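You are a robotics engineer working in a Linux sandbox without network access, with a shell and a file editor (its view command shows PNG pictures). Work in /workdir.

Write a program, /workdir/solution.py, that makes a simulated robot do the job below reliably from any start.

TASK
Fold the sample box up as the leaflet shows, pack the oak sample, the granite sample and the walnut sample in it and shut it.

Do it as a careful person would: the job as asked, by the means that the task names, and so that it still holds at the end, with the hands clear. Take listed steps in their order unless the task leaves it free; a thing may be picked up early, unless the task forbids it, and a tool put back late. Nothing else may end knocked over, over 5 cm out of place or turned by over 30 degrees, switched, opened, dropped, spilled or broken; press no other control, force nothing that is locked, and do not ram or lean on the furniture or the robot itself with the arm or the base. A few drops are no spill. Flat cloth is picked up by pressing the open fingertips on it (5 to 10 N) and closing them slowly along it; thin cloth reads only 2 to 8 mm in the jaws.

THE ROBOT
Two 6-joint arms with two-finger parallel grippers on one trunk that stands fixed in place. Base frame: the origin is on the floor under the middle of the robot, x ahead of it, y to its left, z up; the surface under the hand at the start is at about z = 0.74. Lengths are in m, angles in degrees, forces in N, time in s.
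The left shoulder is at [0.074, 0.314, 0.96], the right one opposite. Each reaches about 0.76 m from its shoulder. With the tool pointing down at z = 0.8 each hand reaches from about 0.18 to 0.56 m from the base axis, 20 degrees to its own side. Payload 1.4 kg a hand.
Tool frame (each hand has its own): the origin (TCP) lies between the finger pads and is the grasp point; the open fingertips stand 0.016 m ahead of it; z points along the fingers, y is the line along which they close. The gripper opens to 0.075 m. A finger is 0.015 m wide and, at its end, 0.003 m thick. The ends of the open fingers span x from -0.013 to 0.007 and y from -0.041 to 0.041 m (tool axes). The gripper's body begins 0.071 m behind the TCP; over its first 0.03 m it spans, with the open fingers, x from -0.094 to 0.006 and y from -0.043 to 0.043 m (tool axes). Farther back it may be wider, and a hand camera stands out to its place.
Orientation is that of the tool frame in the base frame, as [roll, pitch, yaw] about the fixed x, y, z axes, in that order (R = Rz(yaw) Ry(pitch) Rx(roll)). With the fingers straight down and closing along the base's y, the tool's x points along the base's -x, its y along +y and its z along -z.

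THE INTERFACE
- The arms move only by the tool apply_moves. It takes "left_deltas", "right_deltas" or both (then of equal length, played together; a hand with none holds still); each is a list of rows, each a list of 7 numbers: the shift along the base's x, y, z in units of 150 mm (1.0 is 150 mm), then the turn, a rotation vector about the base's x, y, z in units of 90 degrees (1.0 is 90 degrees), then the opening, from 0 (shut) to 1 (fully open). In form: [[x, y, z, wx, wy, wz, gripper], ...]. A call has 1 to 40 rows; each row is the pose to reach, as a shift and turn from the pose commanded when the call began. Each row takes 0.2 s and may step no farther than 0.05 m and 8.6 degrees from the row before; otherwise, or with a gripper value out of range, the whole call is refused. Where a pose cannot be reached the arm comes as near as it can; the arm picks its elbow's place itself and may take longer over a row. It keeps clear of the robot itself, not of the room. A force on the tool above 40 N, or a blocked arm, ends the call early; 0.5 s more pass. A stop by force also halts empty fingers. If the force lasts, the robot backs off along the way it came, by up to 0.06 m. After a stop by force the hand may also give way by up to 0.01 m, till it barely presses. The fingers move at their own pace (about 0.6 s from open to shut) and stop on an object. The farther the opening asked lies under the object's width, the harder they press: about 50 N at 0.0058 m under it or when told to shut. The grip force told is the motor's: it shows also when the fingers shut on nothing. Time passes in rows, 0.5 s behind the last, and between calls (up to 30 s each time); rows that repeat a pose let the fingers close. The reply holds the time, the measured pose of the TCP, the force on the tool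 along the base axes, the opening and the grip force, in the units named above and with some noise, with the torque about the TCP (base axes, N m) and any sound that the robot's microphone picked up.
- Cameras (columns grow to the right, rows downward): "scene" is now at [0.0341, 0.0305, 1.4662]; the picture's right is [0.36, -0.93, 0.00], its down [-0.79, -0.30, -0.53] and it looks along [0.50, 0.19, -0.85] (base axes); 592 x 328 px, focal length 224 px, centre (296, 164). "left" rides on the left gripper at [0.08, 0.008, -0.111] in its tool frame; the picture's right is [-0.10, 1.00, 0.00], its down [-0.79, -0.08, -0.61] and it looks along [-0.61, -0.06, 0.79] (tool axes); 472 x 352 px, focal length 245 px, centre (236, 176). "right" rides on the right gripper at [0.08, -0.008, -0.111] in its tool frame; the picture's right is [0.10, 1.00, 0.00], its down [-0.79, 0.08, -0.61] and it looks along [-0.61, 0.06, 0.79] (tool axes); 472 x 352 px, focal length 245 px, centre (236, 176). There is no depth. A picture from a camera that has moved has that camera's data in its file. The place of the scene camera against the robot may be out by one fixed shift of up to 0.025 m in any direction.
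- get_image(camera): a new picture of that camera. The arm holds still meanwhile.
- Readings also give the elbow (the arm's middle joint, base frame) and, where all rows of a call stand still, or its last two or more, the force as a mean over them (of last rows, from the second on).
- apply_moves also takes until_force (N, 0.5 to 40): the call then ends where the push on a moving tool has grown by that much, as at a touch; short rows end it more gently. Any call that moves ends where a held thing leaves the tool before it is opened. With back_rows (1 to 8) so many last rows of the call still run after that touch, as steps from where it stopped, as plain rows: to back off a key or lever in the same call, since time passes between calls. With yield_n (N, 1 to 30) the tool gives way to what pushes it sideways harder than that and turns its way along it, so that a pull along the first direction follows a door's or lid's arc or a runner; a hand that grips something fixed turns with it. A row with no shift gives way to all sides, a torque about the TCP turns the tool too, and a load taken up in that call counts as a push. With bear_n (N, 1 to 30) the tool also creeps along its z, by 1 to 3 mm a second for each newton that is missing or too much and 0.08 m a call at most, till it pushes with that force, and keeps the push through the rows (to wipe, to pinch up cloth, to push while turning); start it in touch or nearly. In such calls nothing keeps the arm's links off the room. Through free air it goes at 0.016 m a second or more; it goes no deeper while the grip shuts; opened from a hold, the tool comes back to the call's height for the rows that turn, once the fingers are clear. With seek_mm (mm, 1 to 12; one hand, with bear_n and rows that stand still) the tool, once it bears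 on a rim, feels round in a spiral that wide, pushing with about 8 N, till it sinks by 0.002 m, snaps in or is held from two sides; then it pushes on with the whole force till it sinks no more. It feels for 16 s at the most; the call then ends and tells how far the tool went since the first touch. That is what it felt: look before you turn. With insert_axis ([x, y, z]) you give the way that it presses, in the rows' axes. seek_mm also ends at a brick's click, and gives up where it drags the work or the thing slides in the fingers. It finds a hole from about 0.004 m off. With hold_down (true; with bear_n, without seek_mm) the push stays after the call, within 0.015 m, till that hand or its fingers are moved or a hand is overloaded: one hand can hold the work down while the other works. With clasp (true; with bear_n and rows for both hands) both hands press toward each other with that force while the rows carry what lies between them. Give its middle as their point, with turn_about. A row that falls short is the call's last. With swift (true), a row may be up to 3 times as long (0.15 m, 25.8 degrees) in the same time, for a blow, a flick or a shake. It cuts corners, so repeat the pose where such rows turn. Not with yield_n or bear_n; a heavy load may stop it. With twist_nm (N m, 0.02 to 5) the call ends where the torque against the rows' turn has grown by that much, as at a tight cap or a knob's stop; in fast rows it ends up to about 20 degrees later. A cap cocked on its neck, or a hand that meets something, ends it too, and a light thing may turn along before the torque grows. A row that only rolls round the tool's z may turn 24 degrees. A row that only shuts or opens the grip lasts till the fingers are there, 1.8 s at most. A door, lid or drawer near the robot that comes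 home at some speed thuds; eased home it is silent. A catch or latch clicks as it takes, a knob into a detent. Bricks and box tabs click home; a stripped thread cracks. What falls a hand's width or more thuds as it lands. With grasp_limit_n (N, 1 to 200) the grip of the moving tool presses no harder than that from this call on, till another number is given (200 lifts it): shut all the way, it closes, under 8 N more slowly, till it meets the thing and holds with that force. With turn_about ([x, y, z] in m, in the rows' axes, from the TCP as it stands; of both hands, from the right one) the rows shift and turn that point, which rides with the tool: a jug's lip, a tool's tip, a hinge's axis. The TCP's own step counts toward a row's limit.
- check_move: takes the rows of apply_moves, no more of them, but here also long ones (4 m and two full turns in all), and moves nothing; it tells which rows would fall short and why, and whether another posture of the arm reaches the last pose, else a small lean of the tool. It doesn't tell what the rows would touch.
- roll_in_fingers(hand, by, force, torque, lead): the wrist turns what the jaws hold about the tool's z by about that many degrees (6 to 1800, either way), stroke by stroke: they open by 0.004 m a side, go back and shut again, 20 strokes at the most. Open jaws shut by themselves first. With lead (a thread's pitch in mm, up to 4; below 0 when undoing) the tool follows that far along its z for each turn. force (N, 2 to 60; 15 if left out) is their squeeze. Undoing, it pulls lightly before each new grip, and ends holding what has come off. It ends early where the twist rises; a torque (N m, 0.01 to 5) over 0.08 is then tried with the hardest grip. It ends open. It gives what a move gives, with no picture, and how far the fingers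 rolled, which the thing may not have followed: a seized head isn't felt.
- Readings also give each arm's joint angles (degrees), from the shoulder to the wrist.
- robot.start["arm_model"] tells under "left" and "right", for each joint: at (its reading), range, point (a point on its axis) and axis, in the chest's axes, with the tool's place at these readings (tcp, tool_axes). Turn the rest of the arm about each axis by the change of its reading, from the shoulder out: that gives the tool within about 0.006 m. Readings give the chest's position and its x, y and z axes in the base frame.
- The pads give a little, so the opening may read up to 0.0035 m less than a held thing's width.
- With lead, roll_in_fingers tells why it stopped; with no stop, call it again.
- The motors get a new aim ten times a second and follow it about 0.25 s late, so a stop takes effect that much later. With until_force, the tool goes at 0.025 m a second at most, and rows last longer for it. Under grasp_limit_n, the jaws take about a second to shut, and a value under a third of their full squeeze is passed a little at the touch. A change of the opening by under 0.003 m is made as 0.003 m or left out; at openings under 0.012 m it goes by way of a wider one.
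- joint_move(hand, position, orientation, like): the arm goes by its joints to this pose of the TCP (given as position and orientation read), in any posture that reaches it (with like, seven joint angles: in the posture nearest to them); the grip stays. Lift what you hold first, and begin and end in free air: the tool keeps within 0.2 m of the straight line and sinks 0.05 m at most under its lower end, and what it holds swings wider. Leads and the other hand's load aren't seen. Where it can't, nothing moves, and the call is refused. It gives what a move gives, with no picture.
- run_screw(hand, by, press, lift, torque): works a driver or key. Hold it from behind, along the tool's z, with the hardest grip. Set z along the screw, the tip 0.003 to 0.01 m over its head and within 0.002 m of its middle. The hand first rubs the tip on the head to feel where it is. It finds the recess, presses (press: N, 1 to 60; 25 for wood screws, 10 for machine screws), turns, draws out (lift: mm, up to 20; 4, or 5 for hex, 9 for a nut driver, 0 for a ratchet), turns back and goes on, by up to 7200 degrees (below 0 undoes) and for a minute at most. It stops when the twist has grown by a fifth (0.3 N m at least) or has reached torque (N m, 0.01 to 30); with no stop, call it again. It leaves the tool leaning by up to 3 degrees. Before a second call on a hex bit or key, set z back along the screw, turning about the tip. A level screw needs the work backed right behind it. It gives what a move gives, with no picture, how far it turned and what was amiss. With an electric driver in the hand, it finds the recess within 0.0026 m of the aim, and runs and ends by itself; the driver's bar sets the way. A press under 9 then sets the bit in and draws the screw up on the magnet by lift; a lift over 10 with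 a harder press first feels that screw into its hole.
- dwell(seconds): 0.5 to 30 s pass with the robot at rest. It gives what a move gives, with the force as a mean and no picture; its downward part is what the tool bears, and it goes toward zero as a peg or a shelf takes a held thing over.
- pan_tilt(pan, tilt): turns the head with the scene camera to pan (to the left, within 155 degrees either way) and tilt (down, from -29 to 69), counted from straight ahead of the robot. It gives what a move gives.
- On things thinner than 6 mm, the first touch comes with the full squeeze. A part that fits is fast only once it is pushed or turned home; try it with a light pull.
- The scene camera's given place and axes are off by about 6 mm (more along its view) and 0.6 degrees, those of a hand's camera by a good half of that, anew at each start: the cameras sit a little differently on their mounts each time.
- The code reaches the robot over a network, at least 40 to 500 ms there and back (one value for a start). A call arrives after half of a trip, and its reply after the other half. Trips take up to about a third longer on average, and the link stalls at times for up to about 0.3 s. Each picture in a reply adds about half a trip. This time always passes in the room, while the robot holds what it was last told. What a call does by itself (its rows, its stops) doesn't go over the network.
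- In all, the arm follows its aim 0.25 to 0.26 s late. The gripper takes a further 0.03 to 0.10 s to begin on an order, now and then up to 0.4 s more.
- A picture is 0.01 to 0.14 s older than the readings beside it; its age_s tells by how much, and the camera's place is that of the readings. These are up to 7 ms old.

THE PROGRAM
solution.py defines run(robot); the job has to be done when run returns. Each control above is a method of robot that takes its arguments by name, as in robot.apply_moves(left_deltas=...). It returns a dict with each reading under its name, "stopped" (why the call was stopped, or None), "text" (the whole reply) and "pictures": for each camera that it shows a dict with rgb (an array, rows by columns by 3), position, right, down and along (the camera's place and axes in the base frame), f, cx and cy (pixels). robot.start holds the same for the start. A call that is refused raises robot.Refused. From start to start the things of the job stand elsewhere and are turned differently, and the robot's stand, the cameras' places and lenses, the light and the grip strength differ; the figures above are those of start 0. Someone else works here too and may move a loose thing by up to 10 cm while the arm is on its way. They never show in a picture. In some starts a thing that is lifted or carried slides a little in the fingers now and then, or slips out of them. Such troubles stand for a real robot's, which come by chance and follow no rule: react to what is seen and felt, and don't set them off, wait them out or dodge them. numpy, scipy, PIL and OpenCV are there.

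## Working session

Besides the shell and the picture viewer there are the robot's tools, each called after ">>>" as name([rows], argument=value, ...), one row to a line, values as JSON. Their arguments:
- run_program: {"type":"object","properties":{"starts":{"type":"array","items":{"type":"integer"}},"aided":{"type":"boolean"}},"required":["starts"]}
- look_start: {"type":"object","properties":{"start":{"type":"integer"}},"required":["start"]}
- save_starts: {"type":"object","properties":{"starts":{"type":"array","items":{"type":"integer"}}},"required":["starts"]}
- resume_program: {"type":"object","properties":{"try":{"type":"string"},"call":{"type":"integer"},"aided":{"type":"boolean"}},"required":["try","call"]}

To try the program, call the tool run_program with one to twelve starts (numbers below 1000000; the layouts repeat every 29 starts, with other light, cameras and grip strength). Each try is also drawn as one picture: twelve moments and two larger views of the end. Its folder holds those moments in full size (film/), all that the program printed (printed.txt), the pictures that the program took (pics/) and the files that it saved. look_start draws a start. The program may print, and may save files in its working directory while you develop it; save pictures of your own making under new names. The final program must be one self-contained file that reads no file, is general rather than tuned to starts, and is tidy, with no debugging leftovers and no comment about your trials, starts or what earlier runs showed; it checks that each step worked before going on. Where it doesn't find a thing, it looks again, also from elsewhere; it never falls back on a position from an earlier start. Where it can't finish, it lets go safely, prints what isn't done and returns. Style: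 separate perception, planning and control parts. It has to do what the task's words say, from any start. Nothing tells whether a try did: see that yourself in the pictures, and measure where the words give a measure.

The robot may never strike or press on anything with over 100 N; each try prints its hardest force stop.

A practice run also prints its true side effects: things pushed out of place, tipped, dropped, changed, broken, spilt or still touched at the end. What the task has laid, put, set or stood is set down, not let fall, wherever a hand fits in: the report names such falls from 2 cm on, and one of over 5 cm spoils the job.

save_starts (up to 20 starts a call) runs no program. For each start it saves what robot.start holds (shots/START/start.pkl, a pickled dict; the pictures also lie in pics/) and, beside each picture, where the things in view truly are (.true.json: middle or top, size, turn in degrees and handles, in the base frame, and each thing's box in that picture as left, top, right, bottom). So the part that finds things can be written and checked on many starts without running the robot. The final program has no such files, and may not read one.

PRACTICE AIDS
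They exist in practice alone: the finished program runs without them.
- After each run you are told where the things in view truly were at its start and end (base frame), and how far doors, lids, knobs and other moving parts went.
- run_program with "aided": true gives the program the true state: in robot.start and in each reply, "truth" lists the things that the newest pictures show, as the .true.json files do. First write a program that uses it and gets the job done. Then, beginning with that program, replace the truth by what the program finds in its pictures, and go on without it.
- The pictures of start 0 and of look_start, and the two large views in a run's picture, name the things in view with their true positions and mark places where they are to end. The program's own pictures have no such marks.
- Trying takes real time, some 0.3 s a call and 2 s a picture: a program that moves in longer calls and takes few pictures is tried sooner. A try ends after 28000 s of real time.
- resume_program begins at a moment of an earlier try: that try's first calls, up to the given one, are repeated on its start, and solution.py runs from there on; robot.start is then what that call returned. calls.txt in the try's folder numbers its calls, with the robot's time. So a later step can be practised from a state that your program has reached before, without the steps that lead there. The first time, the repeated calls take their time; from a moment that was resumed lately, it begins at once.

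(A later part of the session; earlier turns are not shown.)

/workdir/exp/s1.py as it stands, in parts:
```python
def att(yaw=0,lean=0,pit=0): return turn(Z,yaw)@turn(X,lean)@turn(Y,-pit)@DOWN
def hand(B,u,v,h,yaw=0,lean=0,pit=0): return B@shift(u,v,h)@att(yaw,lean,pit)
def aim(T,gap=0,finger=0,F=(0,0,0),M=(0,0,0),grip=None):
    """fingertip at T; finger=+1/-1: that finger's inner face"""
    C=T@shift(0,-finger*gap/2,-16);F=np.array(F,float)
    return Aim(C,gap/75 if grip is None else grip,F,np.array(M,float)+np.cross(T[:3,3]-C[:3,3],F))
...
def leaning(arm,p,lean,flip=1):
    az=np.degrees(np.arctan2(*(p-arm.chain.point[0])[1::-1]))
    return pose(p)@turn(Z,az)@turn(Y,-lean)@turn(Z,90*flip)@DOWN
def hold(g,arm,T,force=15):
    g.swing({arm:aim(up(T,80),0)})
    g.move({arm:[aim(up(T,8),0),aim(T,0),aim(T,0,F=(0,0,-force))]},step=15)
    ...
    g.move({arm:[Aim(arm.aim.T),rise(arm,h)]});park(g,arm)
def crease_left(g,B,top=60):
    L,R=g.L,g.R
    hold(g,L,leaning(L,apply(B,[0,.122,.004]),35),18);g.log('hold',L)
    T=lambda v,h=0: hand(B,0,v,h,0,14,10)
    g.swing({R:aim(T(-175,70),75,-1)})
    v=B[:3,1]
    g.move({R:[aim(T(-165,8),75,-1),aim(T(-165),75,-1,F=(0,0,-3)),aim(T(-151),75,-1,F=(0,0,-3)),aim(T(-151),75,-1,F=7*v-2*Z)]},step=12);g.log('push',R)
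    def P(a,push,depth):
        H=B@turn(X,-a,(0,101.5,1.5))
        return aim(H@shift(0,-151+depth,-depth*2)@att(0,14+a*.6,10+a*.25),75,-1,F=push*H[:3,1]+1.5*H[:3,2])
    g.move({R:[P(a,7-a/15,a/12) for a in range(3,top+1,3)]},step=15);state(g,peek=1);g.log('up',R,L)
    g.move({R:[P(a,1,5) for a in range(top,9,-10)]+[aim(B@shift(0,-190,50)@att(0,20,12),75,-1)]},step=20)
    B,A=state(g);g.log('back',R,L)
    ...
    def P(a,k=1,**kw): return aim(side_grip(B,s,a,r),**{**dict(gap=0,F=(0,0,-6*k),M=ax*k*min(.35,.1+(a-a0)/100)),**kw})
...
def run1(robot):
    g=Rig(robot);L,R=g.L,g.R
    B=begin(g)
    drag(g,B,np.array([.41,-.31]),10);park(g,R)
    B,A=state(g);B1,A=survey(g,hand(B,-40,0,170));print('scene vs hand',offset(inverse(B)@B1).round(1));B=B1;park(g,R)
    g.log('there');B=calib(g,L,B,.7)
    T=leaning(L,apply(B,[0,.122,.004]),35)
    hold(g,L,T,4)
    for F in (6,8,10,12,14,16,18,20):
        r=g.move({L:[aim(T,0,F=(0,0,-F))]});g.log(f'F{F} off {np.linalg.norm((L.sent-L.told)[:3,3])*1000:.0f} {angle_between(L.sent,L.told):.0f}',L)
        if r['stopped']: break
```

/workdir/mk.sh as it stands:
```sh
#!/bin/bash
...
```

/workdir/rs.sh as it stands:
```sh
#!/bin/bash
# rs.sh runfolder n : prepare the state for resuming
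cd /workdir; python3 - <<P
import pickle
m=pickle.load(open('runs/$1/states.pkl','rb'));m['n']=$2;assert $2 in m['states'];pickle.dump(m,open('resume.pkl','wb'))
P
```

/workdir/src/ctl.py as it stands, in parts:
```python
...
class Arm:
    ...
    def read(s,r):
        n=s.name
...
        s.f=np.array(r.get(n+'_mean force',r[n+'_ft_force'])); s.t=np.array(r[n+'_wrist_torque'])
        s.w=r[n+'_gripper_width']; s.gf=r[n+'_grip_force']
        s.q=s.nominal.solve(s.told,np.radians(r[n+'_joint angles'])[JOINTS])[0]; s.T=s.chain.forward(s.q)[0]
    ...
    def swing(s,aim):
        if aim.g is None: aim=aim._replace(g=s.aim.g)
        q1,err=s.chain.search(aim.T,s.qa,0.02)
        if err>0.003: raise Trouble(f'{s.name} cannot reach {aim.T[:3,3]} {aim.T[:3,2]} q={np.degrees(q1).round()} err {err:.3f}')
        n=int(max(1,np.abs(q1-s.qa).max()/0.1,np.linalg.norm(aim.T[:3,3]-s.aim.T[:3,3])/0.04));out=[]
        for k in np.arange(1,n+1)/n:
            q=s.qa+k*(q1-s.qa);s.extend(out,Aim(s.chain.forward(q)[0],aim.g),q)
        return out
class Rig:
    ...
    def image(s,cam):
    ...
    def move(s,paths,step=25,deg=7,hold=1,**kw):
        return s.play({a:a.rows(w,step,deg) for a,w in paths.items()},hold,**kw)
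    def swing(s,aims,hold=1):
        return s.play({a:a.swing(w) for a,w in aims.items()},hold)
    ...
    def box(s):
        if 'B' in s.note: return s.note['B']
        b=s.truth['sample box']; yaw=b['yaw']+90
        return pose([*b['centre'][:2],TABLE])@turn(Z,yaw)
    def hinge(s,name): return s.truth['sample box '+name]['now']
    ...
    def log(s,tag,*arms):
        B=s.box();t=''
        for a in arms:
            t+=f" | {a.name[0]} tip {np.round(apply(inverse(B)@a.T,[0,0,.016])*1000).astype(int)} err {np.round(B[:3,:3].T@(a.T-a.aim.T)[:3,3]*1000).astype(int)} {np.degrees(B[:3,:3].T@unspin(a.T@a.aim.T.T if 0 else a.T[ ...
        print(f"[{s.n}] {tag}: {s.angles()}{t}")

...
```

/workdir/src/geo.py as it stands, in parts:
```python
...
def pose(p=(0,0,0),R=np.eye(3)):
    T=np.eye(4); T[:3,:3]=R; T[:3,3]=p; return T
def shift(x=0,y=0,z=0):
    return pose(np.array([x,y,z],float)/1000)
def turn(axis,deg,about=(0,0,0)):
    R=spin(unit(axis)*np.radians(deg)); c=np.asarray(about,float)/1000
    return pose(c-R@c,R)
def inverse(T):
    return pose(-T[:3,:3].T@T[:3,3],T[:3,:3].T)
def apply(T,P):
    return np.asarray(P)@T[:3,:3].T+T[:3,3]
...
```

>>> run_program(starts=[2], aided=true)

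```text
start 2: the program ran to its end; ended at 107 s after 54 calls; force stops 0; side effects: none; picture: runs/029_start2/film.png
truly, at the start (base frame, m): sample box middle [0.454, -0.297, 0.741], turned -126.0 degrees; oak sample middle [0.657, 0.135, 0.758], turned -178.0 degrees; sample box inside top [0.456, -0.298, 0.743], turned -126.0 degrees; granite sample middle [0.661, 0.029, 0.758], turned -178.0 degrees; walnut sample middle [0.665, -0.077, 0.758], turned -178.0 degrees; orange work t-shirt middle [0.437, 0.073, 0.751], its own corners (two of the hem, then the upper outer ends) [[0.392, 0.23, 0.749], [0.484, 0.23, 0.75], [0.537, 0.128, 0.75], [0.336, 0.128, 0.75]], the middle of its top edge [0.437, 0.256, 0.742], 28% lying open; sample box inner wall middle [0.328, -0.204, 0.741], turned to -0.0 degrees (shut 90.0, open 0.0); sample box wall top middle [0.35, -0.22, 0.741], turned to -0.0 degrees (shut 90.0, open 0.0); sample box front wall middle [0.373, -0.236, 0.741], turned to -0.0 degrees (shut 90.0, open 0.0); sample box right front ear middle [0.297, -0.337, 0.741], turned to -0.0 degrees (shut 90.0, open 0.0); sample box left front ear middle [0.447, -0.134, 0.741], turned to -0.0 degrees (shut 90.0, open 0.0); sample box right side middle [0.379, -0.398, 0.741], turned to 0.0 degrees (shut 90.0, open 0.0); sample box left side middle [0.529, -0.195, 0.741], turned to 0.0 degrees (shut 90.0, open 0.0); sample box back wall middle [0.536, -0.357, 0.741], turned to -0.0 degrees (shut 90.0, open 0.0); sample box right back ear middle [0.461, -0.458, 0.741], turned to 0.0 degrees (shut 90.0, open 0.0); sample box left back ear middle [0.61, -0.255, 0.741], turned to 0.0 degrees (shut 90.0, open 0.0)
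truly, at the end (base frame, m): sample box middle [0.425, -0.307, 0.742], turned -125.0 degrees; oak sample middle [0.657, 0.135, 0.758], turned -178.0 degrees; sample box inside top [0.426, -0.308, 0.743], turned -125.0 degrees; granite sample middle [0.661, 0.029, 0.758], turned -178.0 degrees; walnut sample middle [0.665, -0.077, 0.758], turned -178.0 degrees; sample box left side middle [0.497, -0.204, 0.741], turned to -0.0 degrees (shut 90.0, open 0.0); sample box left front ear middle [0.413, -0.145, 0.742], turned to 0.0 degrees (shut 90.0, open 0.0); sample box left back ear middle [0.579, -0.262, 0.742], turned to 0.0 degrees (shut 90.0, open 0.0); sample box front wall middle [0.342, -0.249, 0.742], turned to 0.0 degrees (shut 90.0, open 0.0); sample box back wall middle [0.508, -0.365, 0.742], turned to -0.0 degrees (shut 90.0, open 0.0); sample box wall top middle [0.319, -0.233, 0.742], turned to -0.0 degrees (shut 90.0, open 0.0); sample box inner wall middle [0.297, -0.217, 0.742], turned to -0.0 degrees (shut 90.0, open 0.0); sample box left lid wing middle [0.655, -0.327, 0.742], turned to 0.0 degrees (shut 90.0, open 0.0); sample box lid middle [0.586, -0.42, 0.741], turned to 0.0 degrees (shut 90.0, open 0.0); sample box right side middle [0.352, -0.41, 0.742], turned to 0.0 degrees (shut 90.0, open 0.0); sample box right front ear middle [0.268, -0.352, 0.742], turned to 0.0 degrees (shut 90.0, open 0.0)
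truly, parts that move: sample box inner wall turns from 90 (shut) to 0 (open) degrees: -0 at the start, -0 to -0 on the way, -0 at the end; sample box wall top turns from 90 (shut) to 0 (open) degrees: -0 at the start, -0 to -0 on the way, -0 at the end; sample box front wall turns from 90 (shut) to 0 (open) degrees: -0 at the start, -0 to -0 on the way, 0 at the end; sample box right front ear turns from 90 (shut) to 0 (open) degrees: -0 at the start, -0 to -0 on the way, 0 at the end; sample box left front ear turns from 90 (shut) to 0 (open) degrees: -0 at the start, -0 to -0 on the way, 0 at the end; sample box right side turns from 90 (shut) to 0 (open) degrees: 0 at the start, 0 to 0 on the way, 0 at the end; sample box left side turns from 90 (shut) to 0 (open) degrees: 0 at the start, 0 to 0 on the way, -0 at the end; sample box back wall turns from 90 (shut) to 0 (open) degrees: -0 at the start, -0 to -0 on the way, -0 at the end
right 8 views [-0.1 -0.4  0.7 -2.6 -1.   1.9 -1.6 -0.9  3.1  0.   0.  -0.   1.9 -3.7 -2.5  0.3 -0.2 -0.3  3.2  7.  -0.4] rms [0.6 0.8 0.5 0.4 1.  0.6]
scene [-18.9   5.1  -6.8  -0.2  -0.1   0.1] (np.int64(284), 301)
[22] pressed: box [0.454, -0.297, 0.741] -36.0 t0  | r tip [-2 -2  4] err [-2 -2  1] [0 0 1] F [-1 -1 12] w0
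[23] dragged: box [0.425, -0.307, 0.741] -35.0 t0  | r tip [-27 -40   4] err [4 4 1] [ 1 -1  0] F [ 4  5 10] w0
scene vs hand [-0.7  0.3 -0.  -0.  -0.  -0. ]
[29] there: box [0.425, -0.307, 0.742] -35.0 t0 
left 9 views [ 0.1  0.5  0.7  2.4  0.  -1.4 14.8  2.1 -3.6  0.2 -1.4 -0.  -0.2 -0.3 -1.6 -0.2  0.2  0.1 -0.1 -0.1  0.1] rms [1.4 1.  1.2 0.4 1.3 0.5]
[51] F6 off 69 9: box [0.425, -0.307, 0.741] -35.0 t0  | l tip [ -4 118   2] err [-4 -4 -2] [0 1 0] F [4 0 9] w0
[52] F8 off 87 12: box [0.425, -0.307, 0.741] -35.0 t0  | l tip [ -5 118   0] err [-5 -4 -3] [0 1 0] F [-11   2  11] w0
[53] F10 off 106 15: box [0.425, -0.307, 0.741] -35.0 t0  | l tip [ -6 117  -1] err [-6 -5 -5] [0 1 0] F [-11   3  13] w0
  says: ['stopped in row 2 (left hand): the arm was blocked (hand on something outside); the commanded pose is now the measured one']
[54] F12 off 0 0: box [0.425, -0.307, 0.742] -35.0 t0  | l tip [ -2 117   6] err [0 0 0] [0 0 0] F [-4  1  1] w0
```

```bash
cd /workdir && python3 - <<'E'
s=open('/workdir/exp/s1.py').read()
i=s.index("def crease_left");j=s.index("    T=lambda v,h=0: hand(B,0,v,h,0,14,10)")
s=s[:i]+"""def crease_left(g,B,top=60):
    L,R=g.L,g.R
    H0=leaning(L,apply(B,[0,.118,.004]),35)
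    hold(g,L,H0,9);g.log('hold',L)
"""+s[j:]
s=s.replace("g.move({R:[aim(T(-165,8),75,-1),aim(T(-165),75,-1,F=(0,0,-3)),aim(T(-151),75,-1,F=(0,0,-3)),aim(T(-151),75,-1,F=7*v-2*Z)]},step=12);g.log('push',R)",
"g.move({R:[aim(T(-165,8),75,-1),aim(T(-165),75,-1,F=(0,0,-2)),aim(T(-151),75,-1,F=(0,0,-2)+v),aim(T(-151),75,-1,F=6*v-1.5*Z)]},step=12);g.log('push',R)")
s=s.replace("P(a,7-a/15,a/12)","P(a,5-a/30,a/12)")
s=s[:s.index("    T=leaning(L,apply(B,[0,.122,.004]),35)")]+"    crease_left(g,B)\n"
open('/workdir/exp/s1.py','w').write(s)
E
cat > exp/r.py <<'E'
def run(robot):
    g=Rig(robot);L,R=g.L,g.R
    crease_left(g,g.box())
E
./mk.sh exp/s1.py exp/r.py; ./rs.sh 029_start2 48; sed -n 46,50p runs/029_start2/calls.txt
```

```text
46 89.2 s apply_moves
47 89.3 s get_image
48 95.4 s apply_moves
49 100.1 s apply_moves
50 102.3 s apply_moves
```

>>> resume_program(try="029_start2", call=48, aided=true)

```text
start 2: the program ran to its end; ended at 117 s after 8 calls; force stops 0; side effects: sample box left side is still touched; picture: runs/030_start2/film.png
truly, at the start (base frame, m): sample box middle [0.454, -0.297, 0.741], turned -126.0 degrees; oak sample middle [0.657, 0.135, 0.758], turned -178.0 degrees; sample box inside top [0.456, -0.298, 0.743], turned -126.0 degrees; granite sample middle [0.661, 0.029, 0.758], turned -178.0 degrees; walnut sample middle [0.665, -0.077, 0.758], turned -178.0 degrees; orange work t-shirt middle [0.437, 0.073, 0.751], its own corners (two of the hem, then the upper outer ends) [[0.392, 0.23, 0.749], [0.484, 0.23, 0.75], [0.537, 0.128, 0.75], [0.336, 0.128, 0.75]], the middle of its top edge [0.437, 0.256, 0.742], 28% lying open; sample box inner wall middle [0.328, -0.204, 0.741], turned to -0.0 degrees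 (shut 90.0, open 0.0); sample box wall top middle [0.35, -0.22, 0.741], turned to -0.0 degrees (shut 90.0, open 0.0); sample box front wall middle [0.373, -0.236, 0.741], turned to -0.0 degrees (shut 90.0, open 0.0); sample box right front ear middle [0.297, -0.337, 0.741], turned to -0.0 degrees (shut 90.0, open 0.0); sample box left front ear middle [0.447, -0.134, 0.741], turned to -0.0 degrees (shut 90.0, open 0.0); sample box right side middle [0.379, -0.398, 0.741], turned to 0.0 degrees (shut 90.0, open 0.0); sample box left side middle [0.529, -0.195, 0.741], turned to 0.0 degrees (shut 90.0, open 0.0); sample box back wall middle [0.536, -0.357, 0.741], turned to -0.0 degrees (shut 90.0, open 0.0); sample box right back ear middle [0.461, -0.458, 0.741], turned to 0.0 degrees (shut 90.0, open 0.0); sample box left back ear middle [0.61, -0.255, 0.741], turned to 0.0 degrees (shut 90.0, open 0.0)
truly, at the end (base frame, m): sample box middle [0.425, -0.307, 0.744], turned -125.0 degrees; oak sample middle [0.657, 0.135, 0.758], turned -178.0 degrees; sample box inside top [0.427, -0.308, 0.745], turned -125.0 degrees; granite sample middle [0.661, 0.029, 0.758], turned -178.0 degrees; walnut sample middle [0.665, -0.077, 0.758], turned -178.0 degrees; sample box left side middle [0.497, -0.204, 0.741], turned to 1.4 degrees (shut 90.0, open 0.0); sample box right side middle [0.354, -0.411, 0.747], turned to 0.4 degrees (shut 90.0, open 0.0); sample box left front ear middle [0.413, -0.145, 0.742], turned to 1.2 degrees (shut 90.0, open 0.0); sample box left back ear middle [0.58, -0.261, 0.742], turned to 0.3 degrees (shut 90.0, open 0.0); sample box right front ear middle [0.269, -0.352, 0.747], turned to -0.2 degrees (shut 90.0, open 0.0); sample box right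 back ear middle [0.436, -0.468, 0.747], turned to -0.4 degrees (shut 90.0, open 0.0); sample box front wall middle [0.342, -0.25, 0.744], turned to 0.1 degrees (shut 90.0, open 0.0); sample box back wall middle [0.509, -0.365, 0.744], turned to 0.0 degrees (shut 90.0, open 0.0); sample box wall top middle [0.319, -0.234, 0.744], turned to -0.0 degrees (shut 90.0, open 0.0); sample box inner wall middle [0.297, -0.218, 0.744], turned to -0.0 degrees (shut 90.0, open 0.0); sample box left lid wing middle [0.656, -0.326, 0.742], turned to 1.4 degrees (shut 90.0, open 0.0)
truly, parts that move: sample box inner wall turns from 90 (shut) to 0 (open) degrees: -0 at the start, -0 to -0 on the way, -0 at the end; sample box wall top turns from 90 (shut) to 0 (open) degrees: -0 at the start, -0 to -0 on the way, -0 at the end; sample box front wall turns from 90 (shut) to 0 (open) degrees: -0 at the start, -0 to 0.1 on the way, 0.1 at the end; sample box right front ear turns from 90 (shut) to 0 (open) degrees: -0 at the start, -0.2 to -0 on the way, -0.2 at the end; sample box left front ear turns from 90 (shut) to 0 (open) degrees: -0 at the start, -0 to 1.2 on the way, 1.2 at the end; sample box right side turns from 90 (shut) to 0 (open) degrees: 0 at the start, 0 to 0.4 on the way, 0.4 at the end; sample box left side turns from 90 (shut) to 0 (open) degrees: 0 at the start, 0 to 1.4 on the way, 1.4 at the end; sample box back wall turns from 90 (shut) to 0 (open) degrees: -0 at the start, -0 to -0 on the way, 0 at the end
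[50] hold: box [0.425, -0.307, 0.741] -35.0 t0  | l tip [ -6 115   0] err [-5 -3 -3] [0 1 0] F [ 7 -1 10] w0
[52] push: box [0.425, -0.306, 0.742] -35.0 t0  | r tip [  -1 -112   12] err [-1  3  3] [0 0 0] F [-4 -7  6] w75
[54] up: box [0.425, -0.307, 0.744] -35.0 t1  | r tip [  0  22 199] err [ 0 17 -4] [4 0 1] F [-3 -4 -2] w75 | l tip [ -5 115   0] err [-5 -3 -4] [0 1 0] F [ 2  0 10] w0
[56] back: box [0.425, -0.307, 0.744] -35.0 t1  | r tip [  -1 -155   65] err [0 0 2] [0 0 0] F [ 0  1 -2] w75 | l tip [ -5 115   0] err [-5 -3 -4] [-1  1  0] F [ 1  0 11] w0
```

```bash
cd /workdir && cat > exp/r.py <<'E'
def run(robot):
    g=Rig(robot);L,R=g.L,g.R;B=g.box()
    hold(g,L,leaning(L,apply(B,[0,.118,.004]),35),9)
    v=B[:3,1]
    for lean,pit,push,dz,stp in [(14,0,6,2,3),(14,0,9,2,5),(5,0,6,3,5),(0,0,6,3,5),(-5,0,7,3,5),(25,0,7,3,5),(5,0,4,3,5),(5,0,7,3,1.5),(14,0,7,4,10)]:
        T=lambda y,h=0: hand(B,0,y,h,0,lean,pit)
        gap=75 if lean>4 else 0
        g.swing({R:aim(T(-170,50),gap,-1)})
        e=-151 if gap else -154
        g.move({R:[aim(T(e-12,8),gap,-1),aim(T(e-12),gap,-1,F=-dz*Z),aim(T(e),gap,-1,F=-dz*Z+1.5*v),aim(T(e),gap,-1,F=push*v-dz*Z)]},step=12,hold=2)
        p=apply(inverse(B)@R.T,[0,-gap/2000,.016])*1000
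        def P(a):
            H=B@turn(X,-a,(0,101.5,1.5))
            return aim(H@shift(0,e,0)@att(0,lean,pit),gap,-1,F=push*H[:3,1]+1*H[:3,2])
        g.move({R:[P(a) for a in np.arange(stp,15.1,stp)]},step=45,hold=1);g.image('scene');b=g.truth['sample box']
        print((lean,pit,push,dz,stp),'tip',p.round(1),'tilt',b['tilt'],b['centre'],g.hinge('right side'),(apply(inverse(B@turn(X,-b['tilt'],(0,101.5,1.5)))@R.T,[0,-gap/2000,.016])*1000).round())
        g.move({R:[P(5),aim(T(-175,30),gap,-1)]},step=30)
        g.image('scene');b=g.truth['sample box'];B=pose(B[:3,3]*[0,0,1]+np.r_[b['centre'][:2],0]+g.note['gauge'][:3,3],B[:3,:3])
E
./mk.sh exp/s1.py exp/r.py
```

```text
(no output)
```

>>> resume_program(try="029_start2", call=48, aided=true)

```text
start 2: the program ran to its end; ended at 168 s after 56 calls; force stops 0; side effects: sample box left side is still touched; picture: runs/031_start2/film.png
truly, at the start (base frame, m): sample box middle [0.454, -0.297, 0.741], turned -126.0 degrees; oak sample middle [0.657, 0.135, 0.758], turned -178.0 degrees; sample box inside top [0.456, -0.298, 0.743], turned -126.0 degrees; granite sample middle [0.661, 0.029, 0.758], turned -178.0 degrees; walnut sample middle [0.665, -0.077, 0.758], turned -178.0 degrees; orange work t-shirt middle [0.437, 0.073, 0.751], its own corners (two of the hem, then the upper outer ends) [[0.392, 0.23, 0.749], [0.484, 0.23, 0.75], [0.537, 0.128, 0.75], [0.336, 0.128, 0.75]], the middle of its top edge [0.437, 0.256, 0.742], 28% lying open; sample box inner wall middle [0.328, -0.204, 0.741], turned to -0.0 degrees (shut 90.0, open 0.0); sample box wall top middle [0.35, -0.22, 0.741], turned to -0.0 degrees (shut 90.0, open 0.0); sample box front wall middle [0.373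, -0.236, 0.741], turned to -0.0 degrees (shut 90.0, open 0.0); sample box right front ear middle [0.297, -0.337, 0.741], turned to -0.0 degrees (shut 90.0, open 0.0); sample box left front ear middle [0.447, -0.134, 0.741], turned to -0.0 degrees (shut 90.0, open 0.0); sample box right side middle [0.379, -0.398, 0.741], turned to 0.0 degrees (shut 90.0, open 0.0); sample box left side middle [0.529, -0.195, 0.741], turned to 0.0 degrees (shut 90.0, open 0.0); sample box back wall middle [0.536, -0.357, 0.741], turned to -0.0 degrees (shut 90.0, open 0.0); sample box right back ear middle [0.461, -0.458, 0.741], turned to 0.0 degrees (shut 90.0, open 0.0); sample box left back ear middle [0.61, -0.255, 0.741], turned to 0.0 degrees (shut 90.0, open 0.0)
truly, at the end (base frame, m): sample box middle [0.434, -0.299, 0.742], turned -125.0 degrees; oak sample middle [0.657, 0.135, 0.758], turned -178.0 degrees; sample box inside top [0.436, -0.3, 0.743], turned -125.0 degrees; granite sample middle [0.661, 0.029, 0.758], turned -178.0 degrees; walnut sample middle [0.665, -0.077, 0.758], turned -178.0 degrees; sample box left side middle [0.507, -0.195, 0.741], turned to -0.0 degrees (shut 90.0, open 0.0); sample box right side middle [0.362, -0.402, 0.742], turned to 1.1 degrees (shut 90.0, open 0.0); sample box left front ear middle [0.423, -0.137, 0.742], turned to 0.1 degrees (shut 90.0, open 0.0); sample box right front ear middle [0.278, -0.343, 0.742], turned to -0.0 degrees (shut 90.0, open 0.0); sample box left back ear middle [0.589, -0.253, 0.742], turned to 0.1 degrees (shut 90.0, open 0.0); sample box right back ear middle [0.445, -0.459, 0.742], turned to 0.1 degrees (shut 90.0, open 0.0); sample box front wall middle [0.351, -0.241, 0.742], turned to 0.6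 degrees (shut 90.0, open 0.0); sample box back wall middle [0.517, -0.357, 0.742], turned to 0.0 degrees (shut 90.0, open 0.0); sample box wall top middle [0.329, -0.225, 0.742], turned to -0.1 degrees (shut 90.0, open 0.0); sample box inner wall middle [0.306, -0.209, 0.742], turned to -0.1 degrees (shut 90.0, open 0.0); sample box right lid wing middle [0.532, -0.508, 0.742], turned to -0.0 degrees (shut 90.0, open 0.0)
truly, parts that move: sample box inner wall turns from 90 (shut) to 0 (open) degrees: -0 at the start, -0.1 to -0 on the way, -0.1 at the end; sample box wall top turns from 90 (shut) to 0 (open) degrees: -0 at the start, -0.1 to -0 on the way, -0.1 at the end; sample box front wall turns from 90 (shut) to 0 (open) degrees: -0 at the start, -0 to 0.9 on the way, 0.6 at the end; sample box right front ear turns from 90 (shut) to 0 (open) degrees: -0 at the start, -0.1 to 0.2 on the way, -0 at the end; sample box left front ear turns from 90 (shut) to 0 (open) degrees: -0 at the start, -0 to 0.1 on the way, 0.1 at the end; sample box right side turns from 90 (shut) to 0 (open) degrees: 0 at the start, 0 to 4.8 on the way, 1.1 at the end; sample box left side turns from 90 (shut) to 0 (open) degrees: 0 at the start, 0 to 13.7 on the way, -0 at the end; sample box back wall turns from 90 (shut) to 0 (open) degrees: -0 at the start, -0 to 3.8 on the way, 0 at the end
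(14, 0, 6, 2, 3) tip [   0.4 -147.5    1.5] tilt 14 [0.427, -0.303, 0.766] 3.6 [   1. -147.    3.]
(14, 0, 9, 2, 5) tip [   0.2 -147.9    1.6] tilt 13 [0.433, -0.298, 0.765] 3.4 [   2. -142.    6.]
(5, 0, 6, 3, 5) tip [  -0.9 -148.7    0.6] tilt 14 [0.433, -0.298, 0.766] 3.3 [  -0. -149.    4.]
(0, 0, 6, 3, 5) tip [  -1.9 -152.1    0.6] tilt 14 [0.433, -0.298, 0.766] 4.7 [  -1. -152.    3.]
(-5, 0, 7, 3, 5) tip [  -0.4 -151.5    0.7] tilt 14 [0.434, -0.297, 0.765] 4.8 [   0. -151.    2.]
(25, 0, 7, 3, 5) tip [  -0.6 -148.3    2.3] tilt 14 [0.435, -0.297, 0.765] 4.0 [   0. -148.    3.]
(5, 0, 4, 3, 5) tip [  -1.6 -150.2    0.5] tilt 14 [0.435, -0.297, 0.766] 3.2 [  -1. -150.    3.]
(5, 0, 7, 3, 1.5) tip [  -0.4 -148.     0.7] tilt 14 [0.436, -0.296, 0.766] 3.5 [   0. -148.    4.]
(14, 0, 7, 4, 10) tip [  -1.  -148.6    1.3] tilt 9 [0.435, -0.297, 0.757] 1.9 [  -1. -148.    2.]
```

```bash
cd /workdir; ls; wc -l src/*.py exp/*.py; cat mk.sh rs.sh last.sh
```

```text
__pycache__
exp
last.sh
mk.sh
mont.py
pics
resume.pkl
rs.sh
runs
shots
solution.py
src
start0
tab.py
v
   41 src/base.py
   22 src/box.py
  126 src/ctl.py
   72 src/geo.py
   76 src/mot.py
  118 src/see0.py
   18 exp/c1.py
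   20 exp/c2.py
   17 exp/e1.py
   21 exp/e10.py
    4 exp/e11.py
   23 exp/e12.py
   19 exp/e13.py
   23 exp/e14.py
   19 exp/e15.py
   26 exp/e2.py
   25 exp/e3.py
   28 exp/e4.py
   30 exp/e5.py
   13 exp/e6.py
   24 exp/e7.py
   28 exp/e8.py
    8 exp/e9.py
   18 exp/r.py
   84 exp/s1.py
  903 total
#!/bin/bash
cd /workdir; cat src/geo.py src/ctl.py src/box.py src/see0.py "$@" > solution.py; python3 -m py_compile solution.py
#!/bin/bash
# rs.sh runfolder n : prepare the state for resuming
cd /workdir; python3 - <<P
import pickle
m=pickle.load(open('runs/$1/states.pkl','rb'));m['n']=$2;assert $2 in m['states'];pickle.dump(m,open('resume.pkl','wb'))
P
#!/bin/bash
# montage of the pictures of the last run: last.sh cols scale [skip]
cd /workdir; R=${RUN:-$(ls -d runs/* | tail -1)}; echo $R
python3 - <<P
import glob,cv2,numpy as np
from mont import mont
fs=[f for f in sorted(glob.glob('$R/pics/*.png')) if not f.split('/')[-1].startswith('000')]
fs=fs[${3:-0}:][:${4:-12}]
ims=[]
for f in fs:
    i=cv2.imread(f)
    if 'scene' not in f: i=i[::-1,::-1]
    else: i=i[:,60:532]
    i=(255*(i/255.)**0.75).astype('u1').copy()
    cv2.putText(i,f.split('/')[-1][:-4],(3,14),0,0.5,(0,255,255),1);ims.append(i)
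mont(ims,'v/a.png',${1:-3},${2:-1.2})
P
```

```bash
cd /workdir; cat src/geo.py src/ctl.py
```

```text
import numpy as np, cv2, pickle, copy
from scipy.ndimage import map_coordinates
from scipy.optimize import least_squares
from collections import namedtuple
from scipy.spatial.transform import Rotation
np.set_printoptions(precision=3,suppress=True,linewidth=170)
X,Y,Z=np.eye(3)
TABLE=0.74
def unit(v):
    v=np.asarray(v,float); return v/np.linalg.norm(v)
def spin(vec):
    return cv2.Rodrigues(np.asarray(vec,float))[0]
def unspin(R):
    return Rotation.from_matrix(R[:3,:3]).as_rotvec()
def pose(p=(0,0,0),R=np.eye(3)):
    T=np.eye(4); T[:3,:3]=R; T[:3,3]=p; return T
def shift(x=0,y=0,z=0):
    return pose(np.array([x,y,z],float)/1000)
def turn(axis,deg,about=(0,0,0)):
    R=spin(unit(axis)*np.radians(deg)); c=np.asarray(about,float)/1000
    return pose(c-R@c,R)
def inverse(T):
    return pose(-T[:3,:3].T@T[:3,3],T[:3,:3].T)
def apply(T,P):
    return np.asarray(P)@T[:3,:3].T+T[:3,3]
def blend(A,B,s):
    return pose(A[:3,3]+s*(B[:3,3]-A[:3,3]),spin(s*unspin(B[:3,:3]@A[:3,:3].T))@A[:3,:3])
def angle_between(A,B):
    return np.degrees(np.linalg.norm(unspin(A[:3,:3]@B[:3,:3].T)))
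def nudge(x):
    return pose(np.asarray(x[:3])/1000,spin(np.radians(x[3:])))
def offset(T):
    return np.r_[T[:3,3]*1000,np.degrees(unspin(T))]
DOWN=pose(R=np.diag([-1.,1,-1]))
JOINTS=[0,1,3,4,5,6]
class Chain:
    def __init__(s,model,chest):
        s.at=np.radians(model['at'])[JOINTS]; s.range=np.radians(model['range'])[JOINTS]
        s.point=apply(chest,np.array(model['point'])[JOINTS]); s.axis=np.array([chest[:3,:3]@unit(a) for a in np.array(model['axis'])[JOINTS]])
        s.tool=chest@pose(model['tcp'],Rotation.from_matrix(np.array(model['tool_axes']).T).as_matrix())
    def corrected(s,x):
        c=copy.copy(s);B=pose(s.point[0])@nudge(x[6:12])@pose(-s.point[0])
        c.at=s.at-np.radians(x[:6]);c.point=apply(B,s.point);c.axis=s.axis@B[:3,:3].T;c.tool=B@s.tool
        return c
    def forward(s,q):
        R=np.eye(3);t=np.zeros(3);pts=np.empty((6,3));axs=np.empty((6,3))
        for i in range(6):
            pts[i]=R@s.point[i]+t;axs[i]=R@s.axis[i]
            Ri=spin(s.axis[i]*(q[i]-s.at[i]))
            t=t+R@(s.point[i]-Ri@s.point[i]);R=R@Ri
        T=pose(t,R)@s.tool
        return T,np.r_[np.cross(axs,T[:3,3]-pts).T,axs.T],pts
    def solve(s,T,q,margin=0.0,rounds=40):
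        q=np.array(q,float);w=np.array([1,1,1,.2,.2,.2])
        for _ in range(rounds):
            T1,J,_=s.forward(q)
            e=w*np.r_[T[:3,3]-T1[:3,3],unspin(T[:3,:3]@T1[:3,:3].T)]
            if np.linalg.norm(e)<1e-4: break
            J=w[:,None]*J
            d=np.linalg.solve(J.T@J+1e-4*np.eye(6),J.T@e)
            q=np.clip(q+d*min(1,0.35/max(np.abs(d).max(),1e-9)),s.range[:,0]+margin,s.range[:,1]-margin)
        return q,np.linalg.norm(e)
    def search(s,T,q=None,margin=0.0):
        az=np.arctan2(*(T[:3,3]-0.2*T[:3,2]-s.point[0])[1::-1])
        best=(None,9)
        seeds=[] if q is None else [q]
        seeds+=[np.r_[az,np.radians(r)] for r in ([20,80,70,90,0],[50,60,10,90,0],[20,100,40,50,-60],[20,100,40,130,60])]
        for q0 in seeds:
            r=s.solve(T,q0,margin)
            if r[1]<best[1]: best=r
            if best[1]<1e-3: break
        return best
STIFF=np.array([80,80,80,11,11,10.])
LAG=np.radians([.3,.7,.5,.4,.55,.45])
class Trouble(Exception): pass
Aim=namedtuple('Aim','T g F M',defaults=(None,np.zeros(3),np.zeros(3)))
DATA=[]
def tip(T,gap=0.0):
    """tool pose whose fingertip (inner face, gap mm from the middle) is at T"""
    return T@shift(0,-gap,-16)
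class Arm:
    def __init__(s,name,start):
        s.name=name
        chest=pose(start['chest position'],Rotation.from_matrix(np.array(start['chest axes']).T).as_matrix())
        s.chain=s.nominal=Chain(start['arm_model'][name],chest); s.fix=np.zeros(18)
        s.read(start); s.sent=s.T.copy(); s.aim=Aim(s.T.copy(),1.0); s.qa=s.q.copy(); s.bias=np.zeros(6); s.way=np.zeros(6); s.lag=LAG.copy()
    def correct(s,x):
        s.fix=x;s.chain=s.nominal.corrected(x);s.aim=s.aim._replace(T=s.chain.forward(s.qa)[0]);s.T=s.chain.forward(s.q)[0]
    def read(s,r):
        n=s.name
        s.told=pose(r[n+'_position'],Rotation.from_euler('xyz',r[n+'_orientation'],degrees=True).as_matrix())
        s.f=np.array(r.get(n+'_mean force',r[n+'_ft_force'])); s.t=np.array(r[n+'_wrist_torque'])
        s.w=r[n+'_gripper_width']; s.gf=r[n+'_grip_force']
        s.q=s.nominal.solve(s.told,np.radians(r[n+'_joint angles'])[JOINTS])[0]; s.T=s.chain.forward(s.q)[0]
    def command(s,q,way,aim):
        J=s.chain.forward(q)[1]
        qc=q+s.bias+way*s.lag+J.T@np.r_[aim.F,aim.M]/STIFF
        return s.nominal.forward(np.clip(qc,s.chain.range[:,0]+0.005,s.chain.range[:,1]-0.005))[0]
    def extend(s,out,m,q):
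        last,_,q0,way=out[-1] if out else (s.sent,None,s.qa,s.way)
        way=np.clip(way+3*(q-q0)/LAG,-1,1);C=s.command(q,way,m)
        n=int(max(1,np.ceil(np.linalg.norm(C[:3,3]-last[:3,3])/0.048),np.ceil(angle_between(C,last)/8.4)))
        out+=[(blend(last,C,k/n),m,q,way) for k in range(1,n+1)]
    def rows(s,aims,step,deg):
        out=[];a0,q=s.aim,s.qa
        for a in aims:
            if a.g is None: a=a._replace(g=a0.g)
            n=int(max(1,np.ceil(np.linalg.norm(a.T[:3,3]-a0.T[:3,3])*1000/step-1e-6),np.ceil(angle_between(a.T,a0.T)/deg-1e-6),np.ceil(np.linalg.norm(np.subtract(a.F,a0.F))/6)))
            for k in np.arange(1,n+1)/n:
                m=Aim(blend(a0.T,a.T,k),*[np.asarray(x)+k*(np.asarray(y)-x) for x,y in zip(a0[1:],a[1:])])
                q,err=s.chain.solve(m.T,q,0.02)
                if err>0.003: raise Trouble(f'{s.name} cannot reach {m.T[:3,3]} {m.T[:3,2]} q={np.degrees(q).round()} err {err:.3f}')
                s.extend(out,m,q)
            a0=a
        return out
    def swing(s,aim):
        if aim.g is None: aim=aim._replace(g=s.aim.g)
        q1,err=s.chain.search(aim.T,s.qa,0.02)
        if err>0.003: raise Trouble(f'{s.name} cannot reach {aim.T[:3,3]} {aim.T[:3,2]} q={np.degrees(q1).round()} err {err:.3f}')
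        n=int(max(1,np.abs(q1-s.qa).max()/0.1,np.linalg.norm(aim.T[:3,3]-s.aim.T[:3,3])/0.04));out=[]
        for k in np.arange(1,n+1)/n:
            q=s.qa+k*(q1-s.qa);s.extend(out,Aim(s.chain.forward(q)[0],aim.g),q)
        return out
class Rig:
    def __init__(s,robot):
        s.robot=robot; s.truth={}; s.n=0; s.heard=[]; s.note={}; s.film=[]
        start=dict(robot.start)
        try: mem=pickle.load(open('/workdir/resume.pkl','rb')) if start['clock']>0 else None
        except Exception as e: print('no resume state',e); mem=None
        if mem: start['arm_model']=mem['model']
        s.model=start['arm_model']
        s.L=Arm('left',start); s.R=Arm('right',start); s.take(start); s.n=0; s.states={}
        if mem:
            s.n=mem['n'];s.states=mem['states'];s.truth={**mem['states'][s.n]['truth'],**s.truth}
            for a in (s.L,s.R): a.sent,aim,a.qa,a.bias,a.way,a.lag,fix=mem['states'][s.n][a.name];a.correct(fix);a.aim=Aim(*aim)
            s.note=mem['states'][s.n]['note']
    def save(s):
        s.states[s.n]={a.name:(a.sent,tuple(a.aim),a.qa,a.bias,a.way,a.lag,a.fix) for a in (s.L,s.R)}|{'truth':dict(s.truth),'note':dict(s.note)}
        pickle.dump(dict(model=s.model,states=s.states),open('states.pkl','wb'))
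    def take(s,r):
        s.n+=1
        if 'left_position' in r:
            s.last=r; s.L.read(r); s.R.read(r)
        if r.get('truth'): s.truth.update({t['name']:t for t in r['truth']}); s.seen=[t['name'] for t in r['truth']]
        return r
    def image(s,cam):
        r=s.take(s.robot.get_image(camera=cam));s.save()
        p=r['pictures'][cam];a={'left':s.L,'right':s.R}.get(cam)
        pic=Picture(p)
        if a: pic.q=a.q.copy();pic.mount=inverse(a.told)@pic.T;pic.T=a.T@pic.mount@nudge(a.fix[12:])
        else: pic.T=pic.T@s.note.get('scene',np.eye(4))
        for b in (s.L,s.R):
            for h in (hand_hulls(b.T,b.w) if b is a else arm_hulls(b.T,b.w,b.chain.forward(b.q)[2])): pic.hide(h,3 if b.fix.any() else 8)
        if not a: pic.spread=np.array([2]*3+[.2]*3) if 'scene' in s.note else np.array([15]*3+[.5]*3)
        s.film.append(dict(n=s.n,cam=cam,raw=p,T=pic.T,B=s.note.get('B'),truth=r.get('truth'),hands=[(a.T,a.w,a.chain.forward(a.q)[2]) for a in (s.L,s.R)]));pickle.dump(s.film,open('film.pkl','wb'))
        return pic
    def head(s,pan,tilt): s.take(s.robot.pan_tilt(pan=pan,tilt=tilt));s.save()
    def wait(s,t): s.take(s.robot.dwell(seconds=t));s.save()
    def play(s,rows,hold=0,**kw):
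        n=max(len(r) for r in rows.values())+hold
        rows={a:r+[r[-1]]*(n-len(r)) for a,r in rows.items()}
        for i in range(0,n,40):
            args={a.name+'_deltas':[[*((C[:3,3]-a.sent[:3,3])/0.15).tolist(),*(unspin(C[:3,:3]@a.sent[:3,:3].T)/(np.pi/2)).tolist(),float(np.clip(m.g,0,1))] for C,m,_,_ in r[i:i+40]] for a,r in rows.items()}
            res=s.take(s.robot.apply_moves(**args,**kw))
            for a,r in rows.items(): a.sent,a.aim,a.qa,a.way=r[i:i+40][-1]
            ex=[l for l in res['text'].split('\n') if not l.startswith(('left_','right_','chest','head','clock','stops so far','left joints','right joints'))]
            if ex: print('  says:',ex)
            short=[a for a in rows if a.name+' hand out of reach' in res['text']]
            for a in (rows if res['stopped'] else short):
                J=a.chain.forward(a.q)[1]
                a.sent=a.told.copy() if res['stopped'] else a.nominal.forward(a.q-J.T@np.r_[a.f,a.t]/STIFF)[0]
                a.aim=Aim(a.T.copy(),a.aim.g);a.qa=a.q.copy()
            s.save()
            if res['stopped'] or short: break
        return res
    def move(s,paths,step=25,deg=7,hold=1,**kw):
        return s.play({a:a.rows(w,step,deg) for a,w in paths.items()},hold,**kw)
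    def swing(s,aims,hold=1):
        return s.play({a:a.swing(w) for a,w in aims.items()},hold)
    def settle(s,*arms):
        for a in arms: a.bias=a.bias+a.qa-a.q
        s.move({a:[a.aim] for a in arms})
    def box(s):
        if 'B' in s.note: return s.note['B']
        b=s.truth['sample box']; yaw=b['yaw']+90
        return pose([*b['centre'][:2],TABLE])@turn(Z,yaw)
    def hinge(s,name): return s.truth['sample box '+name]['now']
    def angles(s):
        ab=lambda n:''.join(w[0] for w in n.split()[2:]).upper()
        b=s.truth.get('sample box')
        return (f"box {b['centre']} {b['yaw']+90} t{b['tilt']} " if b else '')+' '.join(f"{ab(n)}={t['now']:.0f}" for n,t in s.truth.items() if n in s.seen and 'now' in t and abs(t['now'])>1.6)
    def log(s,tag,*arms):
        B=s.box();t=''
        for a in arms:
            t+=f" | {a.name[0]} tip {np.round(apply(inverse(B)@a.T,[0,0,.016])*1000).astype(int)} err {np.round(B[:3,:3].T@(a.T-a.aim.T)[:3,3]*1000).astype(int)} {np.degrees(B[:3,:3].T@unspin(a.T@a.aim.T.T if 0 else a.T[:3,:3]@a.aim.T[:3,:3].T)).round().astype(int)} F {np.round(B[:3,:3].T@a.f).astype(int)} w{a.w*1000:.0f}"
        print(f"[{s.n}] {tag}: {s.angles()}{t}")

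PARK={'left':pose([.26,.3,1.0])@DOWN,'right':pose([.27,-.46,1.0])@turn(Z,-37)@DOWN}
```

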